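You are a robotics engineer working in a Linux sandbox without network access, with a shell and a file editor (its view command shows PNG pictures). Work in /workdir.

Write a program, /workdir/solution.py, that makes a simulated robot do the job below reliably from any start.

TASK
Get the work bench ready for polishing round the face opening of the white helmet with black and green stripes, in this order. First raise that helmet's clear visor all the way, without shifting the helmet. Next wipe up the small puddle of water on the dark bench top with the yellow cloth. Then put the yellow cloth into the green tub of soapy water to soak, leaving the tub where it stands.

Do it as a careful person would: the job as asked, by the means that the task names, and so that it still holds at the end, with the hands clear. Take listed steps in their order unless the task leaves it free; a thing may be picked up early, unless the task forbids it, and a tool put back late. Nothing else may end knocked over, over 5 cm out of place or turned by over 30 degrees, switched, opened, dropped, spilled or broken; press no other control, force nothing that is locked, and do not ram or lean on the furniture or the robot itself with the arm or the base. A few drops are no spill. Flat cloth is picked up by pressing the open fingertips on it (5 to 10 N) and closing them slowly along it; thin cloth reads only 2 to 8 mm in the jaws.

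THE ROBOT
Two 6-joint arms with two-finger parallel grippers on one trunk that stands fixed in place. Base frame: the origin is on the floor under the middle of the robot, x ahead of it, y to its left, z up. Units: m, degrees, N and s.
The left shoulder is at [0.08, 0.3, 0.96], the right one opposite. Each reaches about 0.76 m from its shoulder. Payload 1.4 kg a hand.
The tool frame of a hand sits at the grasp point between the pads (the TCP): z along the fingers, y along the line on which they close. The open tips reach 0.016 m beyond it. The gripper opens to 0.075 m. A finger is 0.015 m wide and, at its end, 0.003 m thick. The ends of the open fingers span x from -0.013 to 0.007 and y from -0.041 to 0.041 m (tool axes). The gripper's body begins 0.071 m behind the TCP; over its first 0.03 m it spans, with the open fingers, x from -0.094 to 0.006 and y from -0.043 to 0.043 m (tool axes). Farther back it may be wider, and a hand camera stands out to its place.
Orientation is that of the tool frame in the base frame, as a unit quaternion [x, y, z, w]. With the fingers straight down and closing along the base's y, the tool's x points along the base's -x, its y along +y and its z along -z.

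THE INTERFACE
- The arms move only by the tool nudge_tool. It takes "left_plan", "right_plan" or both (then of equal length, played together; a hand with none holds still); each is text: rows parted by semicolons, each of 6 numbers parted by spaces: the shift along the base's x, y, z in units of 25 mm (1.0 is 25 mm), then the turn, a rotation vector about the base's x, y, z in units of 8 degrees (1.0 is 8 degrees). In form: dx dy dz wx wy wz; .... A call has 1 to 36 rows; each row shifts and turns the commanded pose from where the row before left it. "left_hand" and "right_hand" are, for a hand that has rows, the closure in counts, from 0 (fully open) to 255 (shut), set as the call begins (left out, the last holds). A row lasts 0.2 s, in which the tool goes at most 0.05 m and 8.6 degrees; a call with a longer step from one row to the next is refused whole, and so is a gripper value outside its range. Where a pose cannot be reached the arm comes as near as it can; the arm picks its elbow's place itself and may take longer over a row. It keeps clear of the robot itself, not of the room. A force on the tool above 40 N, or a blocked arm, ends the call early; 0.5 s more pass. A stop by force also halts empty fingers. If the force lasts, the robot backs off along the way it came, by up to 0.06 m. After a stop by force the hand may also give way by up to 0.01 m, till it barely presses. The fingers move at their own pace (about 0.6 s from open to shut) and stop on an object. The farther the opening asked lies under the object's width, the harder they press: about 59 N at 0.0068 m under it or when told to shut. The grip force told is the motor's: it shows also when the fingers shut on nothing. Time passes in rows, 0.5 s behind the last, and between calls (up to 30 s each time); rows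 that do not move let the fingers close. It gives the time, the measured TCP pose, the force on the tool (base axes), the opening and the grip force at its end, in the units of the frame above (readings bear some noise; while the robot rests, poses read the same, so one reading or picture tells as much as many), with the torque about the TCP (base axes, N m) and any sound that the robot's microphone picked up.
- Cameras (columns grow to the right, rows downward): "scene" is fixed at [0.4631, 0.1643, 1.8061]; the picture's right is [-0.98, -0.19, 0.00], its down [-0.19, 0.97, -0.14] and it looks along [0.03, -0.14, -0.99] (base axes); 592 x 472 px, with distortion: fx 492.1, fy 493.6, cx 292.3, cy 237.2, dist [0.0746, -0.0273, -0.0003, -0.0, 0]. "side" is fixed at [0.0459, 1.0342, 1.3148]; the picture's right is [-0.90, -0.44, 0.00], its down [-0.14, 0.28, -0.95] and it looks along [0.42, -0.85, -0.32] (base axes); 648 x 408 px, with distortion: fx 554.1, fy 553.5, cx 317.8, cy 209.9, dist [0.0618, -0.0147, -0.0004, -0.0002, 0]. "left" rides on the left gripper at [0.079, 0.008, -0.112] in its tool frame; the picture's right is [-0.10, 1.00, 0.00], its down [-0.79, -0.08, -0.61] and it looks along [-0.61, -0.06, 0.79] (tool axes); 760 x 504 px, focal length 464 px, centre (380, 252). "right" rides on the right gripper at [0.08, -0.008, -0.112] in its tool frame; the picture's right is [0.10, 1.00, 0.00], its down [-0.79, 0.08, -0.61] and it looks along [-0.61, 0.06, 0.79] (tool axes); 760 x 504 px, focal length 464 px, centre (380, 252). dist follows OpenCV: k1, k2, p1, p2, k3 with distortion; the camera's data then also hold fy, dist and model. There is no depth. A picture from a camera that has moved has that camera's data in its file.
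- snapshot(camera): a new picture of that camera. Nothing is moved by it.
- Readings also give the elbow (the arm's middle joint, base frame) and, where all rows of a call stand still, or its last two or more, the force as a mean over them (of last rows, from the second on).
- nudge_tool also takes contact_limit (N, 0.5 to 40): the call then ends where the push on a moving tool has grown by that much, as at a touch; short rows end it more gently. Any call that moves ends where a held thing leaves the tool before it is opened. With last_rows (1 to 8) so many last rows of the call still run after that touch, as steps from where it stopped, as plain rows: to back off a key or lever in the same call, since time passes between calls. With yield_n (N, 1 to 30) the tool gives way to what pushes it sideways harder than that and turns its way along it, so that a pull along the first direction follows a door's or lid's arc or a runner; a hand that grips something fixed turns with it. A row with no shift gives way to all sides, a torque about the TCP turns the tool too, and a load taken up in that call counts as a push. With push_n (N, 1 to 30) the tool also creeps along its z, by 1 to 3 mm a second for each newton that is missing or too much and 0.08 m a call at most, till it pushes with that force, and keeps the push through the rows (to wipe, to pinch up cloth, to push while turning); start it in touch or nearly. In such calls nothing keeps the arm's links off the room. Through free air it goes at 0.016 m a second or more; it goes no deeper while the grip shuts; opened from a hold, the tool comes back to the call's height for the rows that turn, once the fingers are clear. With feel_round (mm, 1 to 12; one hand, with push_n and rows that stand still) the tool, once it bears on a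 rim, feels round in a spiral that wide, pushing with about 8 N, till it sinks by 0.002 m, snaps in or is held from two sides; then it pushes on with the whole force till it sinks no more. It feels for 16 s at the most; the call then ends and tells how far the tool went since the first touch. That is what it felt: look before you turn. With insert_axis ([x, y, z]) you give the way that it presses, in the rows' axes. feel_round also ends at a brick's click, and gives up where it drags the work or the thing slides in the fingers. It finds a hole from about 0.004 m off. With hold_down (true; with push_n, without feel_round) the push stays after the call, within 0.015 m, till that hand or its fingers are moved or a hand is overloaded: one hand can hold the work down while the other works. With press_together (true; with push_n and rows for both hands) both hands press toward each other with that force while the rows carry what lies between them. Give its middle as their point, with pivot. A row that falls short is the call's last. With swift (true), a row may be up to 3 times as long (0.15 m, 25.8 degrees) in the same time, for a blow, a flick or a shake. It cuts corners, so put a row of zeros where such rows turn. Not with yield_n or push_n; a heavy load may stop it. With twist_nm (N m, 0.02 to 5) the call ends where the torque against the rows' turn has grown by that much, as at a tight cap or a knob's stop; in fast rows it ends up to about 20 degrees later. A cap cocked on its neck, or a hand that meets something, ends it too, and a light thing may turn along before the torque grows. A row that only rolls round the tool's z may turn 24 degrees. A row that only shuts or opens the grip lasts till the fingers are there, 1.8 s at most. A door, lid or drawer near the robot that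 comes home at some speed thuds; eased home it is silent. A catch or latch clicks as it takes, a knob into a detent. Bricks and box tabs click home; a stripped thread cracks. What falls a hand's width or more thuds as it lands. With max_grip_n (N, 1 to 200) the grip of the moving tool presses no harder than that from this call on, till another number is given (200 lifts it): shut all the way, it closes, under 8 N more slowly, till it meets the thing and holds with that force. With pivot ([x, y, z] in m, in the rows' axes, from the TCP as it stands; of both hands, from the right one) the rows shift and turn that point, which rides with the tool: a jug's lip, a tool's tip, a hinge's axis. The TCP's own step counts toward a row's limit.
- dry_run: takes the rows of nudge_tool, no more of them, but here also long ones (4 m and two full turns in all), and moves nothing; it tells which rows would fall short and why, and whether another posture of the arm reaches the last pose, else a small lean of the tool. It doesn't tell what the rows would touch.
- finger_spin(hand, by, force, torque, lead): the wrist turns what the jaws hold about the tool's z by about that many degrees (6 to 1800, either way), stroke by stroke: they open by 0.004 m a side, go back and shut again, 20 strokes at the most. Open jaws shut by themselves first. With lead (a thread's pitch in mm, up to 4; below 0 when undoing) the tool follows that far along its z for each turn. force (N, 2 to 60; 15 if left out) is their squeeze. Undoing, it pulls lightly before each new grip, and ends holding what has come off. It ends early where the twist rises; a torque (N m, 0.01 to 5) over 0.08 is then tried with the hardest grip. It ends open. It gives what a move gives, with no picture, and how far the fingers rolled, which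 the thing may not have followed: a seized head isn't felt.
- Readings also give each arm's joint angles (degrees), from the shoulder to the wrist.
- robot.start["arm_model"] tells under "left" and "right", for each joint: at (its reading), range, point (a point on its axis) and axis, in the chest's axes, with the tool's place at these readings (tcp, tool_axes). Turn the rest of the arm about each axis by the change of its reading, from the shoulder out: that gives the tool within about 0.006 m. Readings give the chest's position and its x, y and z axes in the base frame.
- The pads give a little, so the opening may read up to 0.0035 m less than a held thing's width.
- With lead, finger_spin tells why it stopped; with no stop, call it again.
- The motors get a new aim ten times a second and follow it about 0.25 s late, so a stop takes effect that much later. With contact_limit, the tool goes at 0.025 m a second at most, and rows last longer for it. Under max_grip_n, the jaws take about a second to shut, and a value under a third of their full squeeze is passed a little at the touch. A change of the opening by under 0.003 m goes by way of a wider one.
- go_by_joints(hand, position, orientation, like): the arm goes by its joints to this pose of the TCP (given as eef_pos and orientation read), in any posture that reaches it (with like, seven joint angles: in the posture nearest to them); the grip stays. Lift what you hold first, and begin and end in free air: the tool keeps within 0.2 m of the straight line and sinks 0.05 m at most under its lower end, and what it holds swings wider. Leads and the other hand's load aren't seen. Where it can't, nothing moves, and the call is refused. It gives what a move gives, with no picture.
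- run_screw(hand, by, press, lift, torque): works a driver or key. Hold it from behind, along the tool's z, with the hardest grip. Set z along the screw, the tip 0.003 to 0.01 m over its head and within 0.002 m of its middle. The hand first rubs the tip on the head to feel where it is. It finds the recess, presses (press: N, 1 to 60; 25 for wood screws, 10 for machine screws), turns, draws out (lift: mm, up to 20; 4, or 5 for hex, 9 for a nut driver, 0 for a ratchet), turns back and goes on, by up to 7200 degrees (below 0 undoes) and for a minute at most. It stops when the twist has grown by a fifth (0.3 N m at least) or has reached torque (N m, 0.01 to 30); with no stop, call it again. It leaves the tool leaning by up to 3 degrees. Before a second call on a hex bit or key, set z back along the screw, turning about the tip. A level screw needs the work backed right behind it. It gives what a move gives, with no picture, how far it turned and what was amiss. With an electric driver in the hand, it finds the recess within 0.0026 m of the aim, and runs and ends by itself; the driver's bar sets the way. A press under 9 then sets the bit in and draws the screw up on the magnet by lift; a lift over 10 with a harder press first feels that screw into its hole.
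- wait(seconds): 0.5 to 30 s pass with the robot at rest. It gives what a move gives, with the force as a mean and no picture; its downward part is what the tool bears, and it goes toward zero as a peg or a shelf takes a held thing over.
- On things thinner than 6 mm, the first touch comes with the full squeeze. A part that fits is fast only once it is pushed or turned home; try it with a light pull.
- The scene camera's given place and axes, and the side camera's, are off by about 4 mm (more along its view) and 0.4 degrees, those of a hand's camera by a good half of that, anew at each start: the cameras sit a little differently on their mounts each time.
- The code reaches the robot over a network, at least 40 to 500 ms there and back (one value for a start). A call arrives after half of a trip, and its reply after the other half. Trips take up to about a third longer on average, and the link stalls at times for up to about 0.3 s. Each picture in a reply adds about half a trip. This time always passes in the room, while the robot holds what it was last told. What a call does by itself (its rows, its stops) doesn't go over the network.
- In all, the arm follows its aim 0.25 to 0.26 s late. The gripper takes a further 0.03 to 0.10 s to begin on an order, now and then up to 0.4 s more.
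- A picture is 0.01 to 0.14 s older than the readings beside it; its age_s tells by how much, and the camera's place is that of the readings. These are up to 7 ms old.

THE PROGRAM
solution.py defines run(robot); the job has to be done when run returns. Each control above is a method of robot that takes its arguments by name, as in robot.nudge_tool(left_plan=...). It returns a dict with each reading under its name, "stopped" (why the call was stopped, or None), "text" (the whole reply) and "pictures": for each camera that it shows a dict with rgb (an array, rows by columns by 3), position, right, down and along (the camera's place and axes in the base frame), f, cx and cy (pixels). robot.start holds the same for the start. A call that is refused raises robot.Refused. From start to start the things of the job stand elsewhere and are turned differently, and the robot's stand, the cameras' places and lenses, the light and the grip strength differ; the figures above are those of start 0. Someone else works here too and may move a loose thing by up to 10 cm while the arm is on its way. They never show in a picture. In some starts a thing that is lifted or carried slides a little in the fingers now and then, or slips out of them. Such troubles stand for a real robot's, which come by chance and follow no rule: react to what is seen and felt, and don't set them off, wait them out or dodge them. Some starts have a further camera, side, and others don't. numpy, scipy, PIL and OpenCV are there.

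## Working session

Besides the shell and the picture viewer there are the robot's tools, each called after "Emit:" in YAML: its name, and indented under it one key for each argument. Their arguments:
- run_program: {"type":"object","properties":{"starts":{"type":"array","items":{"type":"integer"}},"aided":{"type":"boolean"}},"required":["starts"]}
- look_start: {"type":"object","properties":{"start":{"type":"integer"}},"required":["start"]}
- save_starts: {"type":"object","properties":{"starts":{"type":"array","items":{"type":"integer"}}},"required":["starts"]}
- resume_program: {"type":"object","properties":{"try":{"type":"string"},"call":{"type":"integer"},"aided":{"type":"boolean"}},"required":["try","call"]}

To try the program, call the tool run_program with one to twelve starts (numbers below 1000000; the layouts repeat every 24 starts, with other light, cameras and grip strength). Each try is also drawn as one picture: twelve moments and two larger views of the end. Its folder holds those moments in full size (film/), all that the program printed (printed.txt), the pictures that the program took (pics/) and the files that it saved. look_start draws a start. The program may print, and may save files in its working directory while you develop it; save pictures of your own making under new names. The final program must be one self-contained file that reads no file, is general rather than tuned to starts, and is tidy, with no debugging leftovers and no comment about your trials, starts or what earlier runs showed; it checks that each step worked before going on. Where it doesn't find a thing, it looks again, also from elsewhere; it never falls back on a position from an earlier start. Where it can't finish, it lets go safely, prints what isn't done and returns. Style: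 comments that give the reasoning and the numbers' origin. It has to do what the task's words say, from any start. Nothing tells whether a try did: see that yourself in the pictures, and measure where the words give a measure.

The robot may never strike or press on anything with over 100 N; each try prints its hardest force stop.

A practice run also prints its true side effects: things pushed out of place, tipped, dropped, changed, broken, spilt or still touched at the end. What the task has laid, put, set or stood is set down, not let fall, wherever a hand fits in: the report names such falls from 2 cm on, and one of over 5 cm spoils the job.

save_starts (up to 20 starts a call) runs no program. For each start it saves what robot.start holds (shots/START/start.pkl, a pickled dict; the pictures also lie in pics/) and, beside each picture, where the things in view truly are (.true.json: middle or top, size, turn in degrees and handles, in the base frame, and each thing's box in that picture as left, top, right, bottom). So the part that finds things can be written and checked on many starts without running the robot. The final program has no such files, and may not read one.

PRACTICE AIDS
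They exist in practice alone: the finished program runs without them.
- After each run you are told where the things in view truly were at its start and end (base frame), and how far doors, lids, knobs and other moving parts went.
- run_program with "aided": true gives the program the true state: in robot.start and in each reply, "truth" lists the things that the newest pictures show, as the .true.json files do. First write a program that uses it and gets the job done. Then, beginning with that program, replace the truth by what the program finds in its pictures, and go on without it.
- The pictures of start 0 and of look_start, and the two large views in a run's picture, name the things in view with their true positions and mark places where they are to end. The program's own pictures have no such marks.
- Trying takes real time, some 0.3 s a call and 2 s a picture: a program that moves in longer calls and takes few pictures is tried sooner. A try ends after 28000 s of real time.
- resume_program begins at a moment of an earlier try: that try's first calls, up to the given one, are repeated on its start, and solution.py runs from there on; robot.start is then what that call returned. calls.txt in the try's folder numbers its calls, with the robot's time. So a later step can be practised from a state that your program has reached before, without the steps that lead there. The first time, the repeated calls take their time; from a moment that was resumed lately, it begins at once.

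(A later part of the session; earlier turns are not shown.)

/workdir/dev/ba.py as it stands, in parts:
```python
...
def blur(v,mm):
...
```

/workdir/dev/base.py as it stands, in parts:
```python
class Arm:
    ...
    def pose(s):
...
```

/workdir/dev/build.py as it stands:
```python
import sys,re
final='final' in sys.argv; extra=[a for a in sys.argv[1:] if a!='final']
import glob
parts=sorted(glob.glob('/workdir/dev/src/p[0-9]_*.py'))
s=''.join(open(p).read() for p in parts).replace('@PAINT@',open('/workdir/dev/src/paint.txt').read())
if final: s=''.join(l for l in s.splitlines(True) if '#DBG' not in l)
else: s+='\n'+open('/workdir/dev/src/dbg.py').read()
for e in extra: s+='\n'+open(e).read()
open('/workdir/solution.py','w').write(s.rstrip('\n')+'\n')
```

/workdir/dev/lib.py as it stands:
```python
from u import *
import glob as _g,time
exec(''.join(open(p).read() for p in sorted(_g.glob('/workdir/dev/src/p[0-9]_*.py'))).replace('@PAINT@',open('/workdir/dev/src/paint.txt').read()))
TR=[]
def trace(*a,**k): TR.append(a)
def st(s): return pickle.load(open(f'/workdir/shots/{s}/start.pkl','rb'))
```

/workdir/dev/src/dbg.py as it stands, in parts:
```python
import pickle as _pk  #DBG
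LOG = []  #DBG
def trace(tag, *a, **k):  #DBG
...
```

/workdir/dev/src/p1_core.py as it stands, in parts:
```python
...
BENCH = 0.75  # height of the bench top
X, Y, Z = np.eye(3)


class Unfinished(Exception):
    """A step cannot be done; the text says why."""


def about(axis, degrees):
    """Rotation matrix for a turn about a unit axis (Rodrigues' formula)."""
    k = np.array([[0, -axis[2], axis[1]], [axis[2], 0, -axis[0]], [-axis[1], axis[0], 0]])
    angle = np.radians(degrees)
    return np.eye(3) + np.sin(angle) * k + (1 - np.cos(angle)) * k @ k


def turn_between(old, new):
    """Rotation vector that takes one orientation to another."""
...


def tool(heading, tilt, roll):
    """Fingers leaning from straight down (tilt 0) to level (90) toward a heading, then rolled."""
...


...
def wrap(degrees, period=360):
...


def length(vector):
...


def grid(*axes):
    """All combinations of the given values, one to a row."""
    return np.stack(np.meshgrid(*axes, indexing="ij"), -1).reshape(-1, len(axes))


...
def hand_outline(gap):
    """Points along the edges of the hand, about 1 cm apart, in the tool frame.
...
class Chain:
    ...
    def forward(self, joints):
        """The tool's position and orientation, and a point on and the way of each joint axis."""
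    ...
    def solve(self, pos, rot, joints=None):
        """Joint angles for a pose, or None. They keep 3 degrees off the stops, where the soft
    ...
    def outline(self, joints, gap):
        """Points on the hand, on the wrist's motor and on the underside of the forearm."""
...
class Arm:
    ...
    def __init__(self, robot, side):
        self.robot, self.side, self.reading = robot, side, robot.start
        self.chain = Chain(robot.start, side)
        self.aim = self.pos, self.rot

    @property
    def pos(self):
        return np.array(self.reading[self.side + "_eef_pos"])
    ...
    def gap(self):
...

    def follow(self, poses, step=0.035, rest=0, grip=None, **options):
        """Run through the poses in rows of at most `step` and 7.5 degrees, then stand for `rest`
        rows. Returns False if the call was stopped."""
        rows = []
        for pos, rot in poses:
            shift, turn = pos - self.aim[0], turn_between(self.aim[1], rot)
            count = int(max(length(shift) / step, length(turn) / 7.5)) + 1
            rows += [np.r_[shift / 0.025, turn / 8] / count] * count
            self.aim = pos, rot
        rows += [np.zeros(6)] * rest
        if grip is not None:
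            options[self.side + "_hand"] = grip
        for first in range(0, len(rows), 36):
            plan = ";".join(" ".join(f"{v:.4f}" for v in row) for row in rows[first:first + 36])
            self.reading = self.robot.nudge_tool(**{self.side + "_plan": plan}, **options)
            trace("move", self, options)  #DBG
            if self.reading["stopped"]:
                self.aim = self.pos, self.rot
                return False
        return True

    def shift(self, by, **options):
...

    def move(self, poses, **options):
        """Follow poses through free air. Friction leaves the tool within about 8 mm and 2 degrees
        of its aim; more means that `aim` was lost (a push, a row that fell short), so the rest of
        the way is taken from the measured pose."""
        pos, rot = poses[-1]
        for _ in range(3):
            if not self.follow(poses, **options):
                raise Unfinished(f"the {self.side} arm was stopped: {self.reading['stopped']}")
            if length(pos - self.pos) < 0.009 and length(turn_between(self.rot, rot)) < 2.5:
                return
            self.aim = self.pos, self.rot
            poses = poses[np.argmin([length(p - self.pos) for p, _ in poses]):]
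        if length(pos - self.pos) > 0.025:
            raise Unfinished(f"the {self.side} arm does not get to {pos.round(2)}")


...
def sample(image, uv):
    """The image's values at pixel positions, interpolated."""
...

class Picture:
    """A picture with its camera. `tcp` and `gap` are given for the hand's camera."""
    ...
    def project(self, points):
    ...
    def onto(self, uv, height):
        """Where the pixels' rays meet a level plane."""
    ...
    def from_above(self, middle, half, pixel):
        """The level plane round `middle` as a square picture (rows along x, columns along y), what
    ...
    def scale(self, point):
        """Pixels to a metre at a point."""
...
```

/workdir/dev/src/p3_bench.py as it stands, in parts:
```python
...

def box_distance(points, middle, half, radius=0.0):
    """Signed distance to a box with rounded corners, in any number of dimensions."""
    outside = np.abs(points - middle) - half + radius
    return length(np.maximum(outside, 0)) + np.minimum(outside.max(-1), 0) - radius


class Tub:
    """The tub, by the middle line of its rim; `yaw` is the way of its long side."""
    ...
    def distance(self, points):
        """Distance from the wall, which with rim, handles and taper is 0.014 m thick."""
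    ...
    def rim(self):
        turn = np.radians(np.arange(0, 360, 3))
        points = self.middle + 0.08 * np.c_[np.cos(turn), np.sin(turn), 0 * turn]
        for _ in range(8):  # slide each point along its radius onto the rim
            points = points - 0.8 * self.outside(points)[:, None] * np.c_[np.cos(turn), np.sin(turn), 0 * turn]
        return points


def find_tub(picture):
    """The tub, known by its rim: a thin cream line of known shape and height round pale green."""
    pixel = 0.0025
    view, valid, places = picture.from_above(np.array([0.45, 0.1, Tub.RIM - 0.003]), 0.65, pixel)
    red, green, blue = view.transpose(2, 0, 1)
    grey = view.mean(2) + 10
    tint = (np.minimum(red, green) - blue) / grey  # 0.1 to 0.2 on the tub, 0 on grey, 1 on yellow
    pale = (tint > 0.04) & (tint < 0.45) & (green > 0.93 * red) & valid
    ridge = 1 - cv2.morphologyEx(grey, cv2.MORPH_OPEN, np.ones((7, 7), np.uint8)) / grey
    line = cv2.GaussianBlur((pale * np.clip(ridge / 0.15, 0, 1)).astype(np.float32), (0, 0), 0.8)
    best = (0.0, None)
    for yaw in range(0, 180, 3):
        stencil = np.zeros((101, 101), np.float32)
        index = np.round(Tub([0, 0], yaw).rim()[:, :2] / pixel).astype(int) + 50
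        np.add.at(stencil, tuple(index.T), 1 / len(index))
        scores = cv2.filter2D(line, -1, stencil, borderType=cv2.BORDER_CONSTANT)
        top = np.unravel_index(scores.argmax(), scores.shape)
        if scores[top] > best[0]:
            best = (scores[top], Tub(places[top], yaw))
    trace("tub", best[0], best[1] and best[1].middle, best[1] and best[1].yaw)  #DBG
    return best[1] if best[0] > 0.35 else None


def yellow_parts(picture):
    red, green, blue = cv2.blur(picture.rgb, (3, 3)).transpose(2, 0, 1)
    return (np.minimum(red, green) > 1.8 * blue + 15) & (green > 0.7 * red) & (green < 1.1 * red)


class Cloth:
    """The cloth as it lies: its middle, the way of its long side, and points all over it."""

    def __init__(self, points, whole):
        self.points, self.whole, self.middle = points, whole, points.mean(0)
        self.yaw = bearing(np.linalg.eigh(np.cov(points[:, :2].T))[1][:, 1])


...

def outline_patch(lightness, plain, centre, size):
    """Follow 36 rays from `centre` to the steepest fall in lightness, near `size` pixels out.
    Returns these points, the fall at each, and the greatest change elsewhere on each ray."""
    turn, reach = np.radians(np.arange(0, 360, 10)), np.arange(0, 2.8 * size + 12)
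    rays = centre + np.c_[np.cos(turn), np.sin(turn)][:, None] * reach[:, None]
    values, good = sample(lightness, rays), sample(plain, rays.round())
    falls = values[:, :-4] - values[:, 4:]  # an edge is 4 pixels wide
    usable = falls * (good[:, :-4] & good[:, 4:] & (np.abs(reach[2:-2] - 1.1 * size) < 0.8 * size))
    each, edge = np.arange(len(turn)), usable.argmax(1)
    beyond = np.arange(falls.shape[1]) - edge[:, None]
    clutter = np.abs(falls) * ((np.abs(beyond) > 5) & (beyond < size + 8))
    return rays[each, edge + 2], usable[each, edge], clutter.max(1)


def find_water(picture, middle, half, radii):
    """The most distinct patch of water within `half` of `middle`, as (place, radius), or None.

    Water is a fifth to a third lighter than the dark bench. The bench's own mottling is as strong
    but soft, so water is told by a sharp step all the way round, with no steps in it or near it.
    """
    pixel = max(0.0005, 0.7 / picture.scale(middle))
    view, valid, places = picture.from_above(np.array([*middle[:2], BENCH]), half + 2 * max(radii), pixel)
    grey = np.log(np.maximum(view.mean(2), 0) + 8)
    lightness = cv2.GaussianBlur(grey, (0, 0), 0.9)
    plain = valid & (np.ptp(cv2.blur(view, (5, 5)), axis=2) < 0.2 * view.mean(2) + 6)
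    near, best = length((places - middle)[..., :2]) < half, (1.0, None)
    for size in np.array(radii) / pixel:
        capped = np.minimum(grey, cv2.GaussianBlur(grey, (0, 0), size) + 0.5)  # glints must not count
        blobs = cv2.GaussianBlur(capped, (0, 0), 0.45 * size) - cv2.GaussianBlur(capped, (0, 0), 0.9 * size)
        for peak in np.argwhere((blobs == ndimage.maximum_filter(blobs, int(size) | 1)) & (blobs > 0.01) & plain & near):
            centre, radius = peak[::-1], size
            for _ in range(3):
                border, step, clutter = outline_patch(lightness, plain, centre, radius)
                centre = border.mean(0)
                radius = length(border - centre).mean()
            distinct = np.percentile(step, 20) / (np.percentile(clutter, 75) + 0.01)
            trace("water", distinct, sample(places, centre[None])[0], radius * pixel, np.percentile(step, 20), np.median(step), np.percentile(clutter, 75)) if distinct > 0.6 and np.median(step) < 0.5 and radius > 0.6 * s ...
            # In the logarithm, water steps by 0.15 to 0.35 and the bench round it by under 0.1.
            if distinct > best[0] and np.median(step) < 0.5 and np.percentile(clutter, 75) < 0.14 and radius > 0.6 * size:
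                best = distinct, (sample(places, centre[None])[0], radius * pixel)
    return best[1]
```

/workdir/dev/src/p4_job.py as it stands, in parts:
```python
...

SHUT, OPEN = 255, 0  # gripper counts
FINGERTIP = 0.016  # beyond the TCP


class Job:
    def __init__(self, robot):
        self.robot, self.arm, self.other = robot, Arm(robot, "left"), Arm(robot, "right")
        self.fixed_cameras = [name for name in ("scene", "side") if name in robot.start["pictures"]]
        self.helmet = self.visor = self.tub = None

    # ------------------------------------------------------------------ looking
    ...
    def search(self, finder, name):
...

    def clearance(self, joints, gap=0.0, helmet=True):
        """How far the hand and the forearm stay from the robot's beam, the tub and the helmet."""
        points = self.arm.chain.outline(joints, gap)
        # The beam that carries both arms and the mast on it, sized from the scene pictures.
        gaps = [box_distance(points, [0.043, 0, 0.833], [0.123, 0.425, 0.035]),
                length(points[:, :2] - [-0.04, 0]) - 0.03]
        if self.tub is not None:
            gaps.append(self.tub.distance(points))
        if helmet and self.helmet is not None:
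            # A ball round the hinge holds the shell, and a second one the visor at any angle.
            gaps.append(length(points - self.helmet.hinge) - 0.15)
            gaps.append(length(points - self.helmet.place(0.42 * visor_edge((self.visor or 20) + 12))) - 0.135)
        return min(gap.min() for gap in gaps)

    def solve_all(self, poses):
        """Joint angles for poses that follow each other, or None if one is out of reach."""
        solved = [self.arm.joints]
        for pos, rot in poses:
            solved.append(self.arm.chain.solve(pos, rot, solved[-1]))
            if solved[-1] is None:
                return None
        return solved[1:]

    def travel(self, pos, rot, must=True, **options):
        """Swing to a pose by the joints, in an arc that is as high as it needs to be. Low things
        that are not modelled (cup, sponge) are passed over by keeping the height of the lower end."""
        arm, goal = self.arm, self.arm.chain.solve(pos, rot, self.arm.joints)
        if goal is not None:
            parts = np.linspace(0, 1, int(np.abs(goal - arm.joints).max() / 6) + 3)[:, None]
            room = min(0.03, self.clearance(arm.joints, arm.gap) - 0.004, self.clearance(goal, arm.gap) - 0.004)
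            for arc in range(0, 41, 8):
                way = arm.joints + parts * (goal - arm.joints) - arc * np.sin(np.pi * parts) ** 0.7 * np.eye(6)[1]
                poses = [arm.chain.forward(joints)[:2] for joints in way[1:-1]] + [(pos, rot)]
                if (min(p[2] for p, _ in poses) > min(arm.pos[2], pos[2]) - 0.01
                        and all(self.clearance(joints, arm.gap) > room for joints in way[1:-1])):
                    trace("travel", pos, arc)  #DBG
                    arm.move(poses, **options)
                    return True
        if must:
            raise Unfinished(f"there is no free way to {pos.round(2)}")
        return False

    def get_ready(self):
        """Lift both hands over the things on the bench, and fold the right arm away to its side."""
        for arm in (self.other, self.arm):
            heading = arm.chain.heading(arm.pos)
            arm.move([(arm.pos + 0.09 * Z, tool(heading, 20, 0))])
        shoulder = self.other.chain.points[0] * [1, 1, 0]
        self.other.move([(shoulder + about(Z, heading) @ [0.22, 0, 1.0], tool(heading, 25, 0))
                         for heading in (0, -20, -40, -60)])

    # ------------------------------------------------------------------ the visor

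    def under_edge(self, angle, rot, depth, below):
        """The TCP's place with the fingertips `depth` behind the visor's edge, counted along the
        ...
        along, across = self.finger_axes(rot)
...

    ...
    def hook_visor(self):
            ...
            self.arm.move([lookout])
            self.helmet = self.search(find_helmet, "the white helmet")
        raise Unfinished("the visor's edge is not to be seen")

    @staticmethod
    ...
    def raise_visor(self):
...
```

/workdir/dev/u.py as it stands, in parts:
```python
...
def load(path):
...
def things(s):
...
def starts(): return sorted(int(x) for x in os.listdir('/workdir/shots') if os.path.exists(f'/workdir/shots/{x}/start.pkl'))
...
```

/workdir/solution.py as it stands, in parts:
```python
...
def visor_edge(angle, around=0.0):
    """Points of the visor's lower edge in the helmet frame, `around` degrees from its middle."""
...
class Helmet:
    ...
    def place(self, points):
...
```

View /workdir/dev/z.png

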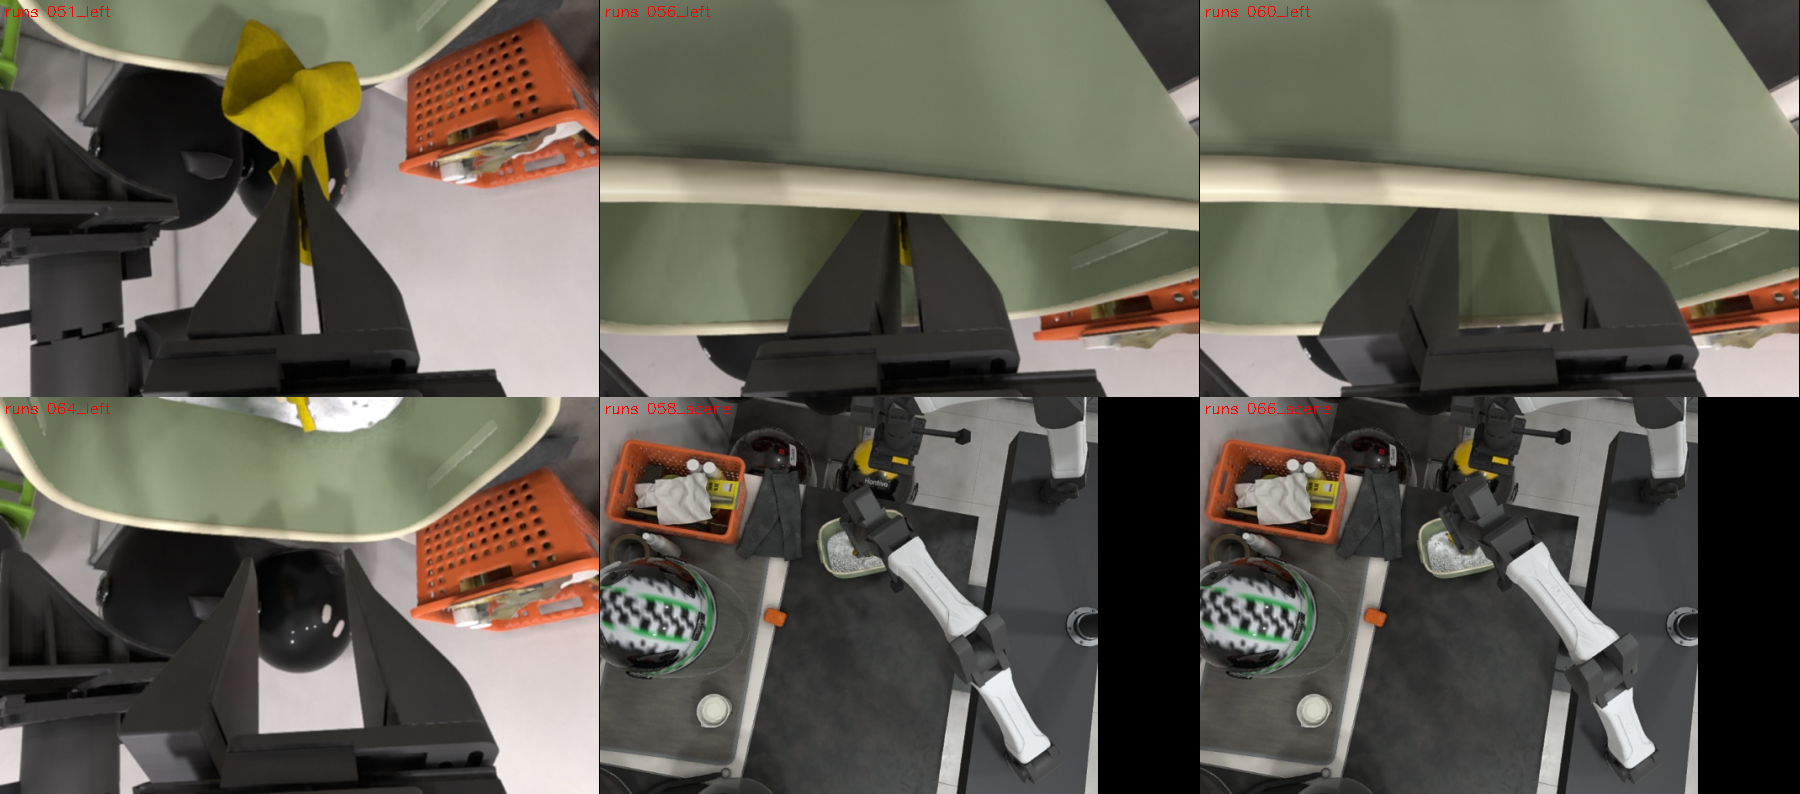

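```bash
cd /workdir/dev && python - <<'E'
s=open('src/p1_core.py').read()
s=s.replace('''def about(axis''','''class Slipped(Exception):
    """The cloth has left the fingers."""


def about(axis''',1)
s=s.replace('''        self.aim = self.pos, self.rot

    @property
    def pos''','''        self.aim, self.holding = (self.pos, self.rot), False

    @property
    def pos''')
s=s.replace('''            if self.reading["stopped"]:
                self.aim = self.pos, self.rot
                return False
        return True
''','''            stopped = self.reading["stopped"]
            if stopped:
                self.reading = self.robot.wait(seconds=0.5)  # emptied fingers shut meanwhile
                self.aim = self.pos, self.rot
            if self.holding and self.gap < EMPTY:
                self.holding = False
                raise Slipped
            if stopped:
                return False
        return True
''')
s=s.replace('''raise Unfinished(f"the {self.side} arm was stopped: {self.reading['stopped']}")''','''raise Unfinished(f"the {self.side} arm met something near {self.pos.round(2)}")''')
s=s.replace('''X, Y, Z = np.eye(3)
''','''X, Y, Z = np.eye(3)
SHUT, OPEN = 255, 0  # gripper counts
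EMPTY = 0.001  # shut on nothing the jaws read 0, on cloth 0.002 or more
FINGERTIP = 0.016  # beyond the TCP
CAMERA = np.array([0.079, 0.008, -0.112])  # the left hand's, in the tool frame
''')
s=s.replace('''def grid(*axes):''','''def at_height(point, height):
    return np.array([point[0], point[1], height])


def grid(*axes):''')
open('src/p1_core.py','w').write(s)

s=open('src/p3_bench.py').read()
i,j=s.index('def find_tub'),s.index('def yellow_parts')
k,l=s.index('class Cloth'),s.index('def outline_patch')
m=s.index('def find_water')
s=s[:i]+s[j:k]+'''def find_tub(picture, near=None):
    """The tub, known by its rim: a thin cream line of known shape and height round pale green.
    It is sought all over the bench, or within 0.14 m of a known pose."""
    pixel, by_hand = 0.0025, picture.tcp is not None
    middle, half = (np.array([0.45, 0.1]), 0.65) if near is None else (near.middle, 0.25)
    best = (0.0, None)
    # The hand's camera may be 0.02 m higher or lower than it is read, which changes the rim's size.
    for height in Tub.RIM - 0.003 + (np.arange(-0.02, 0.021, 0.01) if by_hand else np.zeros(1)):
        view, valid, places = picture.from_above(at_height(middle, height), half, pixel)
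        red, green, blue = view.transpose(2, 0, 1)
        grey = view.mean(2) + 10
        tint = (np.minimum(red, green) - blue) / grey  # 0.1 to 0.2 on the tub, 0 on grey, 1 on yellow
        valid &= tint < 0.45
        pale = (tint > 0.04) & (green > 0.93 * red) & valid
        ridge = 1 - cv2.morphologyEx(grey, cv2.MORPH_OPEN, np.ones((7, 7), np.uint8)) / grey
        line = cv2.GaussianBlur((pale * np.clip(ridge / 0.15, 0, 1)).astype(np.float32), (0, 0), 0.8)
        for yaw in range(0, 180, 3):
            stencil = np.zeros((101, 101), np.float32)
            index = np.round(Tub([0, 0], yaw).rim()[:, :2] / pixel).astype(int) + 50
            np.add.at(stencil, tuple(index.T), 1 / len(index))
            hits, shown = (cv2.filter2D(image, -1, stencil, borderType=cv2.BORDER_CONSTANT)
                           for image in (line, valid.astype(np.float32)))
            scores = hits / (0.35 + 0.65 * shown)  # what is out of view counts against it, but less
            top = np.unravel_index(scores.argmax(), scores.shape)
            if scores[top] > best[0]:
                best = (scores[top], Tub(places[top], yaw))
    trace("tub", best[0], best[1] and best[1].middle, best[1] and best[1].yaw)  #DBG
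    return best[1] if best[0] > 0.35 else None


def find_cloth(picture, height=BENCH + 0.008):
    """Points all over the yellow cloth, 3 mm apart, or None.

    Being matt, it is a pure yellow (green 0.89, blue 0.05 of its red); the glossy yellow of
    helmets and packets holds three to five times as much blue.
    """
    labels, _ = ndimage.label(ndimage.binary_closing(yellow_parts(picture), iterations=2))
    found = []
    for label in 1 + np.flatnonzero(np.bincount(labels.ravel())[1:] > 100):
        part = labels == label
        red, green, blue = np.median(picture.rgb[part], 0)
        uv = np.argwhere(part)[:, ::-1]
        if not np.all((picture.onto(uv[::20], height) - picture.origin) @ picture.axes[:, 2] > 0):
            continue  # above the horizon
        _, valid, places = picture.from_above(picture.onto(uv.mean(0), height)[0], 0.15, 0.003)
        points = places[sample(part, picture.project(places).round()) & valid]
        odd = np.hypot((green / red - 0.89) / 0.06, max(blue / red - 0.05, 0) / 0.09)
        trace("yellow", len(points) * 9e-6, odd, places[50, 50])  #DBG
        # Crumpled or partly hidden it still covers 0.002 m2; spread out it is 0.015 m2.
        if odd < 1 and 0.002 < len(points) * 0.003 ** 2 < 0.03:
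            found.append(points)
    return max(found, key=len, default=None)


'''+s[l:m]+'''def find_water(picture, middle, half, radii):
    """The largest patch of water within `half` of `middle`, as (place, radius), or None.

    Water is a fifth to a third lighter than the dark bench. The bench's own mottling is as strong
    but soft, so water is told by a sharp step all the way round, with no steps in it or near it.
    """
    pixel = max(0.0005, 0.7 / picture.scale(middle))
    view, valid, places = picture.from_above(at_height(middle, BENCH), half + 2 * max(radii), pixel)
    grey = np.log(np.maximum(view.mean(2), 0) + 8)
    lightness = cv2.GaussianBlur(grey, (0, 0), 0.9)
    plain = valid & (np.ptp(cv2.blur(view, (5, 5)), axis=2) < 0.2 * view.mean(2) + 6)
    usable = plain & (length((places - middle)[..., :2]) < half) & (box_distance(places + 0.08 * Z, *BEAM) > 0.02)
    found = []
    for size in np.array(radii) / pixel:
        capped = np.minimum(grey, cv2.GaussianBlur(grey, (0, 0), size) + 0.5)  # glints must not count
        blobs = cv2.GaussianBlur(capped, (0, 0), 0.45 * size) - cv2.GaussianBlur(capped, (0, 0), 0.9 * size)
        peaks = (blobs == ndimage.maximum_filter(blobs, int(size) | 1)) & (blobs > 0.01) & usable
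        for row, column in np.argwhere(peaks):
            centre, radius = np.array([column, row]), size
            for _ in range(3):
                border, steps, clutter = outline_patch(lightness, plain, centre, radius)
                centre = border.mean(0)
                radius = length(border - centre).mean()
            # In the logarithm, water steps by 0.15 to 0.4 and the bench round it by under 0.1.
            step, clutter = np.percentile(steps, 20), np.percentile(clutter, 75)
            trace("  water?", step / (clutter + 0.01), sample(places, centre[None])[0], radius * pixel, step, np.median(steps), clutter) if step > 0.05 and step > 0.8 * clutter and clutter < 0.16 and radius > 0.6 * size else 0  #DBG
            if step > max(0.07, 1.2 * clutter) and np.median(steps) < 0.55 and clutter < 0.14 and radius > 0.6 * size:
                found.append((radius * step / (clutter + 0.01), sample(places, centre[None])[0], radius * pixel))
    return max(found, key=lambda patch: patch[0])[1:] if found else None


'''
s=s.replace('''def box_distance(points''','''# Middle and half size of the beam that carries both arms, sized from the scene pictures.
BEAM = np.array([0.043, 0, 0.833]), np.array([0.123, 0.425, 0.035])


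def box_distance(points''',1)
open('src/p3_bench.py','w').write(s)

s=open('src/p4_job.py').read()
s=s.replace('''SHUT, OPEN = 255, 0  # gripper counts
FINGERTIP = 0.016  # beyond the TCP
''','''ON_BENCH = BENCH + FINGERTIP + 0.002  # the TCP's height with cloth under the fingertips
HANGING = grid([-0.03, 0.03], [-0.03, 0.03], [-0.03, -0.08])  # the cloth under the TCP, pinched in its middle
''')
s=s.replace('''        self.helmet = self.visor = self.tub = None
''','''        self.helmet = self.visor = self.tub = self.cloth = self.water = None
        self.to_do = ["raising the visor", "wiping up the puddle", "putting the cloth to soak"]
''')
i,j=s.index('    def clearance('),s.index('    def solve_all')
s=s[:i]+'''    def room(self, points, helmet=True):
        """How far the points stay from the robot's beam and mast, the tub and the helmet."""
        gaps = [box_distance(points, *BEAM), length(points[:, :2] - [-0.04, 0]) - 0.03]
        if self.tub is not None:
            gaps.append(self.tub.distance(points))
        if helmet and self.helmet is not None:
            # A ball round the hinge holds the shell, and a second one the visor at any angle.
            gaps.append(length(points - self.helmet.hinge) - 0.15)
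            gaps.append(length(points - self.helmet.place(0.42 * visor_edge((self.visor or 20) + 12))) - 0.135)
        return min(gap.min() for gap in gaps)

    def clearance(self, joints, gap=0.0, helmet=True):
        return self.room(self.arm.chain.outline(joints, gap), helmet)

'''+s[j:]
i,j=s.index('    def travel('),s.index('    def get_ready')
s=s[:i]+'''    def roomiest(self, options, gap=0.0):
        """Of options (cost, poses), the poses in reach that leave the most room less cost, or None.
        The hand may be 0.02 m from where it is thought to be; twice that much room is enough."""
        hand, best = hand_outline(gap), (-np.inf, None)
        bounds = [min(0.04, *(self.room(pos + hand @ rot.T) for pos, rot in poses)) - cost for cost, poses in options]
        for index in np.argsort(bounds)[::-1]:
            cost, poses = options[index]
            if bounds[index] < best[0] + 1e-4:
                break
            way = self.solve_all(poses)
            room = 0 if way is None else min(0.04, *(self.clearance(joints, gap) for joints in way))
            if room > 0.005 and room - cost > best[0]:
                best = room - cost, poses
                chosen = room, cost, way[-1]  #DBG
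        trace("roomiest", *(chosen if best[1] else ()))  #DBG
        return best[1]

    def upright(self, pos, roll):
        """The orientation at pos with the fingers as nearly straight down as the arm's reach allows."""
        for tilt in range(0, 80, 6):
            rot = tool(self.arm.chain.heading(pos), tilt, roll)
            if self.arm.chain.solve(pos, rot) is not None:
                break
        return rot

    def travel(self, pos, rot, must=True, **options):
        """Swing to a pose by the joints, in an arc that is as high as it needs to be. Low things
        that are not modelled (cup, sponge) are passed over by keeping the height of the lower end."""
        arm, goal = self.arm, self.arm.chain.solve(pos, rot, self.arm.joints)

        def clearance(joints):
            cloth = self.room(arm.chain.forward(joints)[0] + HANGING) + 0.015 if arm.holding else 1
            return min(self.clearance(joints, arm.gap), cloth)

        if goal is not None:
            parts = np.linspace(0, 1, int(np.abs(goal - arm.joints).max() / 6) + 5)[:, None]
            room = min(0.03, clearance(arm.joints) - 0.004, clearance(goal) - 0.004)
            for arc in range(0, 41, 8):
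                way = arm.joints + parts * (goal - arm.joints) - arc * np.sin(np.pi * parts) ** 0.7 * np.eye(6)[1]
                poses = [arm.chain.forward(joints)[:2] for joints in way[1:-1]] + [(pos, rot)]
                if (min(p[2] for p, _ in poses) > min(arm.pos[2], pos[2]) - 0.01
                        and all(clearance(joints) > room for joints in way[1:-1])):
                    trace("travel", pos, arc)  #DBG
                    arm.move(poses, **options)
                    return True
        if must:
            raise Unfinished(f"there is no free way to {pos.round(2)}")
        return False

    def rise(self, height=BENCH + 0.115, **options):
        """Lift the hand straight up. What it has pressed on holds its command below it, so it
        first comes off that, and then takes the rest of the way from where it is."""
        arm = self.arm
        arm.shift(0.035 * Z, step=0.015, **options)
        arm.aim = arm.pos, arm.rot
        pos = at_height(arm.pos, height)
        # Far out, the wrist lets the hand rise only if the fingers lean outward.
        outward = np.cross(pos - arm.chain.points[0], Z)
        for lean in range(0, 50, 6):
            rot = about(outward / length(outward), lean) @ arm.rot
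            if arm.chain.solve(pos, rot, arm.joints) is not None:
                break
        arm.move([(pos, rot)], step=0.025)

    def press(self, force):
        """Creep down from about 0.02 m over the bench till the fingers bear on it."""
        for rows in (8, 3, 3, 3):
            before = self.arm.pos[2]
            if self.arm.follow([], rest=rows, push_n=force) and before - self.arm.pos[2] < 0.002:
                break
        trace("pressed", self.arm.pos)  #DBG
        return abs(self.arm.pos[2] - ON_BENCH) < 0.025

'''+s[j:]
s=s.replace('''        self.helmet = self.search(find_helmet, "the white helmet")
        trace("helmet", self.helmet.state)  #DBG
        for _ in range(3):''','''        for _ in range(3):''')
s=s.replace('''    # ------------------------------------------------------------------ the visor
''','''    def survey(self):
        """Find everything before anything is touched, while the arms hide little of the bench."""
        self.helmet = self.search(find_helmet, "the white helmet")
        self.tub = self.search(find_tub, "the green tub")
        self.cloth = self.search(find_cloth, "the yellow cloth")
        self.water = self.search(self.find_puddle, "the puddle")
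        trace("survey", self.helmet.state, self.tub.middle, self.cloth.mean(0), *self.water)  #DBG

    # ------------------------------------------------------------------ the visor
''')
s=s.rstrip('\n')+'\n\n'
open('src/p4_job.py','w').write(s)

open('src/p5_cloth.py','w').write('''    # ------------------------------------------------------------------ the cloth

    def plan_pinch(self):
        """Poses over and on the cloth's middle, turned so that both open fingertips land on it."""
        middle, options = self.cloth.mean(0), []
        heading, on = self.arm.chain.heading(middle), at_height(middle, ON_BENCH)
        for roll in range(-105, 106, 15):
            flat = tool(heading, 0, roll)
            # The camera looks aslant; from 0.02 m behind the middle it has all of the cloth in view.
            over = at_height(middle + 0.02 * flat[:, 0], BENCH + 0.115)
            across, along, _ = ((self.cloth - middle) @ flat).T
            strip = np.r_[0, along[np.abs(across) < 0.015]]
            short = max(0.07 - min(strip.max(), -strip.min()), 0)  # the tips are 0.04 m out
            for tilt in (0, 10, 20):
                rot = tool(heading, tilt, roll)
                uneven = 0.08 * abs(rot[2, 1])  # one tip stands so much higher than the other
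                options.append((0.5 * short + 2 * uneven + 0.0003 * tilt + 0.00002 * abs(roll),
                                [(over, self.upright(over, roll)), (on + 0.022 * Z, rot), (on, rot)]))
        plan = self.roomiest(options, 0.075)
        if plan is None:
            raise Unfinished("the cloth is out of reach")
        return plan[:2]

    def pick_cloth(self):
        arm = self.arm
        for _ in range(8):
            over, low = self.plan_pinch()
            self.travel(*over, grip=OPEN)
            expected, self.cloth = self.cloth.mean(0), find_cloth(self.picture())
            trace("cloth", expected, self.cloth is not None and self.cloth.mean(0))  #DBG
            if self.cloth is None:
                self.cloth = self.search(find_cloth, "the yellow cloth")
                continue
            if length(self.cloth.mean(0) - expected) > 0.03:
                continue
            over, low = self.plan_pinch()
            arm.move([(at_height(low[0], arm.pos[2] - 0.02), low[1]), low], step=0.02)
            # A last look: the cloth may have been moved while the hand came down.
            seen = find_cloth(self.picture())
            trace("cloth low", arm.pos, seen is not None and seen.mean(0))  #DBG
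            if seen is not None and length((seen.mean(0) - arm.pos)[:2]) < 0.03 and self.press(7):
                arm.follow([], rest=8, push_n=7, grip=SHUT, max_grip_n=45)
            self.rise()
            trace("pinched", arm.gap)  #DBG
            if EMPTY < arm.gap < 0.03:
                arm.holding = True
                return
        raise Unfinished("the cloth does not stay in the fingers")

    # ------------------------------------------------------------------ the puddle

    def look_for_water(self, place):
        """Water within 0.06 m of a place, down to single drops, as the hand's camera sees it from
        0.11 m beside it, where neither the fingers nor a hanging cloth hide it."""
        options = []
        for roll, side in itertools.product(range(-105, 106, 15), (-1, 1)):
            flat = tool(self.arm.chain.heading(place), 0, roll)
            pos = at_height(place + flat @ [0.04, 0.11 * side, 0], BENCH + 0.115)
            rot = flat if self.arm.chain.solve(pos, flat) is not None else self.upright(pos, roll)
            sight = np.linspace(pos + rot @ CAMERA, place, 20)
            cramped = max(0.04 - self.room(sight), 0) + max(0.02 - self.room(pos + HANGING), 0)
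            options.append((cramped + 0.1 * length(rot[:, 0] - flat[:, 0]) + 0.1 * length(rot[:, 1] - flat[:, 1])
                            + 0.00005 * length(turn_between(self.arm.rot, rot)), [(pos, rot)]))
        plan = self.roomiest(options)
        if plan is None:
            raise Unfinished("the hand cannot get a view of the puddle")
        self.travel(*plan[0], grip=None if self.arm.holding else SHUT)
        found = find_water(self.picture(), place, 0.06, (0.003, 0.005, 0.008, 0.013, 0.02, 0.028))
        trace("water", place, *(found or ()))  #DBG
        return found

    def find_puddle(self, picture):
        """A puddle in the left arm's reach that the hand's camera bears out from close by."""
        found = find_water(picture, at_height(self.arm.chain.points[0] + 0.25 * X, BENCH), 0.45, (0.018, 0.028))
        seen = found and self.look_for_water(found[0])
        # The two cameras err by about 0.01 m each, and independently.
        return seen and ((found[0] + seen[0]) / 2, max(found[1], seen[1]))

    def rub(self, place, radius):
        """Lay the cloth on a patch of water and lead it twice round it under light pressure."""
        # Dragged over the bench, the fingertips trail their aim by 0.02 m, so they cut the circle.
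        turns = np.radians(np.arange(0, 721, 30))
        circle = at_height(place, ON_BENCH) + np.hypot(radius, 0.022) * np.c_[np.cos(turns), np.sin(turns), 0 * turns]
        heading, options = self.arm.chain.heading(place), []
        leans = [(0, 0), *itertools.product((12, 24), range(0, 360, 45))]  # away from the tub or the beam
        for roll, (lean, toward) in itertools.product(range(-105, 106, 15), leans):
            rot = about(about(Z, toward) @ X, lean) @ tool(heading, 0, roll)
            poses = [(at_height(place, BENCH + 0.1), rot)] + [(point, rot) for point in circle[:12]]
            options.append((0.0005 * lean + 0.00005 * length(turn_between(self.arm.rot, rot)), poses))
        plan = self.roomiest(options)
        if plan is None:
            raise Unfinished("there is no room to wipe the puddle")
        rot = plan[0][1]
        self.travel(*plan[0])
        middle = at_height(place, ON_BENCH + 0.022)
        self.arm.move([(middle, rot)], step=0.015)
        if self.press(3):
            level = self.arm.aim[0] - at_height(place, ON_BENCH)
            self.arm.follow([(point + level, rot) for point in circle] + [self.arm.aim], step=0.02, push_n=3)
        self.rise()

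    def wipe(self):
        puddle = self.water[0]
        for _ in range(6):
            self.rub(*self.water)
            left = self.look_for_water(puddle)
            if left is None:
                return
            self.water = left
        raise Unfinished("some water stays on the bench")

    # ------------------------------------------------------------------ the tub

    def look_into_tub(self):
        """From over the tub, with the camera to the side: leaning outward, it would look past it."""
        options = []
        for roll in (-100, -70, 70, 100):
            flat = tool(self.arm.chain.heading(self.tub.middle), 0, roll)
            pos = at_height(self.tub.middle + 0.04 * flat[:, 0], Tub.RIM + 0.12)
            rot = self.upright(pos, roll)
            options.append((0.00005 * length(turn_between(self.arm.rot, rot)) - 0.0002 * abs(roll), [(pos, rot)]))
        plan = self.roomiest(options)
        if plan is None:
            raise Unfinished("the tub is out of reach")
        self.travel(*plan[0])
        return self.picture()

    def plan_dip(self):
        """Poses from over the tub down to where the fingertips are just over the water, which stands
        0.08 m under the rim. The hanging cloth then lies in the water, and has no way to fall."""
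        heading, options = self.arm.chain.heading(self.tub.middle), []
        for roll in range(-105, 106, 15):
            over = at_height(self.tub.middle, Tub.RIM + 0.12)
            high, steep = self.upright(over, roll), self.upright(self.tub.middle - 0.04 * Z, roll)
            for lean, *shift in grid([0, 8], [-0.03, -0.015, 0, 0.015, 0.03], [-0.012, 0, 0.012], [-0.042, -0.03]):
                pos = self.tub.middle + about(Z, self.tub.yaw) @ shift
                rot = about(about(Z, heading) @ -Y, lean) @ steep
                half_way = Rotation.from_rotvec(turn_between(rot, high) / 3, degrees=True).as_matrix() @ rot
                cost = (0.1 * abs(shift[0]) + 0.3 * abs(shift[1]) + 0.6 * shift[2] + 0.0002 * lean
                        + 0.00002 * length(turn_between(self.arm.rot, high)))
                options.append((cost, [(over, high), (pos + 0.05 * Z, half_way), (pos, rot)]))
        plan = self.roomiest(options, 0.028)
        if plan is None:
            raise Unfinished("the hand does not fit into the tub")
        return plan

    def soak(self):
        arm = self.arm
        for _ in range(5):
            seen = find_tub(self.look_into_tub(), self.tub)
            if seen is not None and length(seen.middle - self.tub.middle) < 0.035:
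                break
            self.tub = seen or self.search(find_tub, "the green tub")
        else:
            raise Unfinished("the tub is not where it was seen")
        self.tub = Tub((seen.middle + self.tub.middle) / 2, seen.yaw)
        way = self.plan_dip()
        self.travel(*way[0])
        arm.move(way[1:], step=0.02)
        self.picture(); self.picture("scene")  #DBG
        arm.holding = False
        arm.follow([], rest=6, grip=160)  # 0.028 m: wide enough, and clear of the walls
        arm.move(way[1::-1], step=0.02)

    def park(self):
        """Raise the hand and turn it aside, where it touches nothing and hides little."""
        for heading in (25, 0, 50):
            pos = self.arm.chain.points[0] * [1, 1, 0] + about(Z, heading) @ [0.27, 0, 1.0]
            if self.travel(pos, tool(heading, 25, 0), must=False):
                return

    def stray_cloth(self):
        """The cloth, if some of it shows outside the tub's opening; else None."""
        pictures = [self.look_into_tub()]
        self.park()
        pictures += [self.picture(camera) for camera in self.fixed_cameras]
        for picture in pictures:
            cloth, tub = find_cloth(picture), find_tub(picture, self.tub) or self.tub
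            if cloth is not None:
                outside = tub.outside(picture.onto(picture.project(cloth), Tub.RIM)) > 0.005
                trace("stray", outside.sum(), len(cloth))  #DBG
                if outside.sum() > 30:
                    return cloth
        return None

    # ------------------------------------------------------------------ all of it

    def work(self):
        self.get_ready()
        self.survey()
        self.raise_visor()
        self.to_do.pop(0)
        for _ in range(5):
            self.pick_cloth()
            try:
                if len(self.to_do) == 2:
                    self.wipe()
                    self.to_do.pop(0)
                self.soak()
            except Slipped:
                print("The cloth slipped out of the fingers.")
                self.rise(max(self.arm.pos[2] + 0.04, Tub.RIM + 0.08))
            self.cloth = self.stray_cloth() if len(self.to_do) == 1 else self.search(find_cloth, "the yellow cloth")
            if self.cloth is None:
                self.to_do.pop(0)
                return
        raise Unfinished("the cloth keeps slipping")

    def let_go(self):
        """Lay the cloth back where it was taken from, and take the hand out of the way."""
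        arm = self.arm
        if arm.holding:
            arm.holding = False
            over, low = self.plan_pinch()
            self.travel(*over)
            arm.move([low], step=0.02)
            arm.follow([], rest=4, grip=OPEN)
            self.rise()
        self.park()


def run(robot):
    job = Job(robot)
    try:
        job.work()
    except (Unfinished, robot.Refused) as reason:
        print(f"Stopped: {reason}.")
        try:
            job.let_go()
        except (Unfinished, robot.Refused) as second:
            print(f"The hand stays where it is: {second}.")
    print("Not done: " + ", ".join(job.to_do) if job.to_do else "All done.")
''')
E
sed -i 's/^LOG = \[\]  #DBG/np.set_printoptions(suppress=True, linewidth=160)  #DBG/' src/dbg.py
python build.py && python -c "import ast;ast.parse(open('/workdir/solution.py').read())" && python - <<'E'
import os; os.chdir('/workdir/dev')
from lib import *
T=things(0)['green tub']; near=Tub(T['centre'],T['yaw']+90)
for n in ('051_left','064_left','058_scene','066_scene','052_side'):
    d=load(f'/workdir/runs/007_start0/pics/{n}.png'); p=Picture(d,np.zeros(3),0.0 if n[:3]=='051' else .037) if 'left' in n else Picture(d)
    t0=time.time(); TR.clear(); find_tub(p,near); print(n,'%.1fs'%(time.time()-t0),TR[-1][1],TR[-1][2]-near.middle,TR[-1][3]-near.yaw)
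E
```

```text
051_left 9.9s 0.56029695 [-0.0025 -0.0075  0.    ] 1.0
064_left 9.8s 0.7010986 [ 0.   -0.01  0.  ] 4.0
058_scene 2.4s 0.48348683 [-0.005  0.     0.   ] -2.0
066_scene 2.3s 0.4578958 [-0.005  -0.0025  0.    ] 1.0
052_side 2.1s 0.9524477 [ 0.0125 -0.0175  0.    ] -2.0
```

```bash
cd /workdir/dev && python - <<'E'
from lib import *
import cProfile,pstats
T=things(0)['green tub']; near=Tub(T['centre'],T['yaw']+90)
d=load(f'/workdir/runs/007_start0/pics/051_left.png'); p=Picture(d,np.zeros(3),0.0)
cProfile.run('find_tub(p,near)','/tmp/prof'); pstats.Stats('/tmp/prof').sort_stats('tottime').print_stats(4)
E
uptime
```

```text
Mon Dec 21 18:56:50 2026    /tmp/prof

         144122 function calls in 12.404 seconds

   Ordered by: internal time
   List reduced from 92 to 4 due to restriction <4>

   ncalls  tottime  percall  cumtime  percall filename:lineno(function)
      600   11.435    0.019   11.435    0.019 {filter2D}
        1    0.108    0.108   12.403   12.403 <string>:572(find_tub)
       10    0.092    0.009    0.092    0.009 {GaussianBlur}


 18:56:51 up  1:48,  0 users,  load average: 0.46, 0.23, 0.35
```

```bash
cd /workdir/dev && python - <<'E'
s=open('src/p3_bench.py').read()
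i,j=s.index('        for yaw in range(0, 180, 3):'),s.index('            top = np.unravel')
s=s[:i]+'''        layers, size = np.array([line, valid], np.float32), len(line) - 2 * margin
        for yaw, rim in rims.items():
            hits, shown = sum(layers[:, row:row + size, column:column + size] for row, column in rim) / len(rim)
            scores = hits / (0.35 + 0.65 * shown)  # what is out of view counts against it, but less
'''+s[j:]
s=s.replace("Tub(places[top], yaw))","Tub(places[margin:, margin:][top], yaw))")
s=s.replace('''    pixel, by_hand = 0.0025, picture.tcp is not None
    middle, half = (np.array([0.45, 0.1]), 0.65) if near is None else (near.middle, 0.25)
''','''    pixel, margin, by_hand = 0.0025, 48, picture.tcp is not None
    middle, half = (np.array([0.45, 0.1]), 0.55) if near is None else (near.middle, 0.14)
    rims = {yaw: np.round(Tub([0, 0], yaw).rim()[:, :2] / pixel).astype(int) + margin for yaw in range(0, 180, 3)}
''')
s=s.replace("at_height(middle, height), half, pixel)","at_height(middle, height), half + margin * pixel, pixel)")
s=s.replace("np.arange(0, 360, 3))\n        points = self.middle","np.arange(0, 360, 5))\n        points = self.middle")
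open('src/p3_bench.py','w').write(s)
E
python - <<'E'
import os; os.chdir('/workdir/dev')
from lib import *
T=things(0)['green tub']; near=Tub(T['centre'],T['yaw']+90)
for n in ('051_left','064_left','058_scene','066_scene','052_side'):
    d=load(f'/workdir/runs/007_start0/pics/{n}.png'); p=Picture(d,np.zeros(3),0.0 if n[:3]=='051' else .037) if 'left' in n else Picture(d)
    t0=time.time(); TR.clear(); find_tub(p,near); print(n,'%.1fs'%(time.time()-t0),TR[-1][1],TR[-1][2]-near.middle,TR[-1][3]-near.yaw)
for s in starts():
    S=st(s); T=things(s)['green tub']; out=[s]
    for c in ('scene','side'):
        t0=time.time(); TR.clear(); find_tub(Picture(S['pictures'][c])); a=TR[-1]; out+=[c,'%.1fs %.2f'%(time.time()-t0,a[1]),((a[2]-T['centre'])[:2]*1000).round(),wrap(a[3]-T['yaw']-90,180)]
    print(*out)
E
```

```text
051_left 0.9s 0.5535088 [-0.0025 -0.0075  0.    ] 1.0
064_left 0.8s 0.71032345 [ 0.   -0.01  0.  ] 1.0
058_scene 0.2s 0.48144233 [-0.0075 -0.0025  0.    ] -2.0
066_scene 0.2s 0.44451892 [-0.005  -0.0025  0.    ] 1.0
052_side 0.2s 0.94932795 [ 0.0125 -0.02    0.    ] 1.0
0 scene 1.9s 0.85 [-5. -3.] -2.0 side 1.6s 0.82 [ 12. -20.] -2.0
1 scene 1.8s 0.91 [-0.  3.] -1.0 side 1.7s 0.87 [-10.  15.] 2.0
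2 scene 1.7s 0.79 [-9. -1.] 0.0 side 1.7s 0.86 [1. 7.] 0.0
3 scene 2.0s 0.84 [ 1. -1.] -1.0 side 1.8s 0.79 [3. 9.] 2.0
5 scene 1.5s 0.77 [-4.  4.] 2.0 side 1.9s 0.94 [  6. -14.] -1.0
6 scene 1.5s 0.88 [ 2. -1.] 1.0 side 1.6s 0.99 [-28.   9.] 1.0
7 scene 1.6s 0.85 [-1.  2.] -1.0 side 1.6s 0.73 [-8. 17.] -1.0
8 scene 1.7s 0.81 [-6. -5.] 1.0 side 1.7s 0.93 [-18.  20.] 1.0
9 scene 1.7s 0.85 [3. 2.] -1.0 side 1.7s 0.80 [ 15. -23.] 2.0
10 scene 1.7s 0.90 [-5.  1.] 1.0 side 1.7s 0.81 [ 15. -39.] 1.0
11 scene 1.5s 0.89 [4. 2.] -1.0 side 1.5s 0.97 [  2. -13.] -1.0
12 scene 1.8s 0.78 [-3. -5.] -1.0 side 1.8s 0.78 [-13.  13.] -1.0
13 scene 1.8s 0.83 [12. -7.] -2.0 side 1.6s 0.99 [-16.   3.] -2.0
14 scene 1.8s 0.86 [6. 2.] 0.0 side 1.9s 0.89 [1. 2.] 0.0
15 scene 1.3s 0.90 [-1.  4.] 1.0 side 1.7s 0.98 [-1. -1.] 1.0
17 scene 1.8s 0.82 [-5. -3.] -1.0 side 1.7s 0.94 [ 10. -26.] -1.0
18 scene 1.5s 0.93 [-1.  2.] -1.0 side 1.2s 0.89 [-6.  2.] -1.0
19 scene 1.3s 0.72 [5. 2.] -1.0 side 1.2s 0.48 [ -3. -13.] -1.0
20 scene 1.3s 0.80 [-3.  2.] 0.0 side 1.4s 0.64 [-11.  10.] 0.0
21 scene 1.0s 0.88 [  4. -11.] -1.0 side 1.0s 0.75 [-3. -4.] -1.0
```

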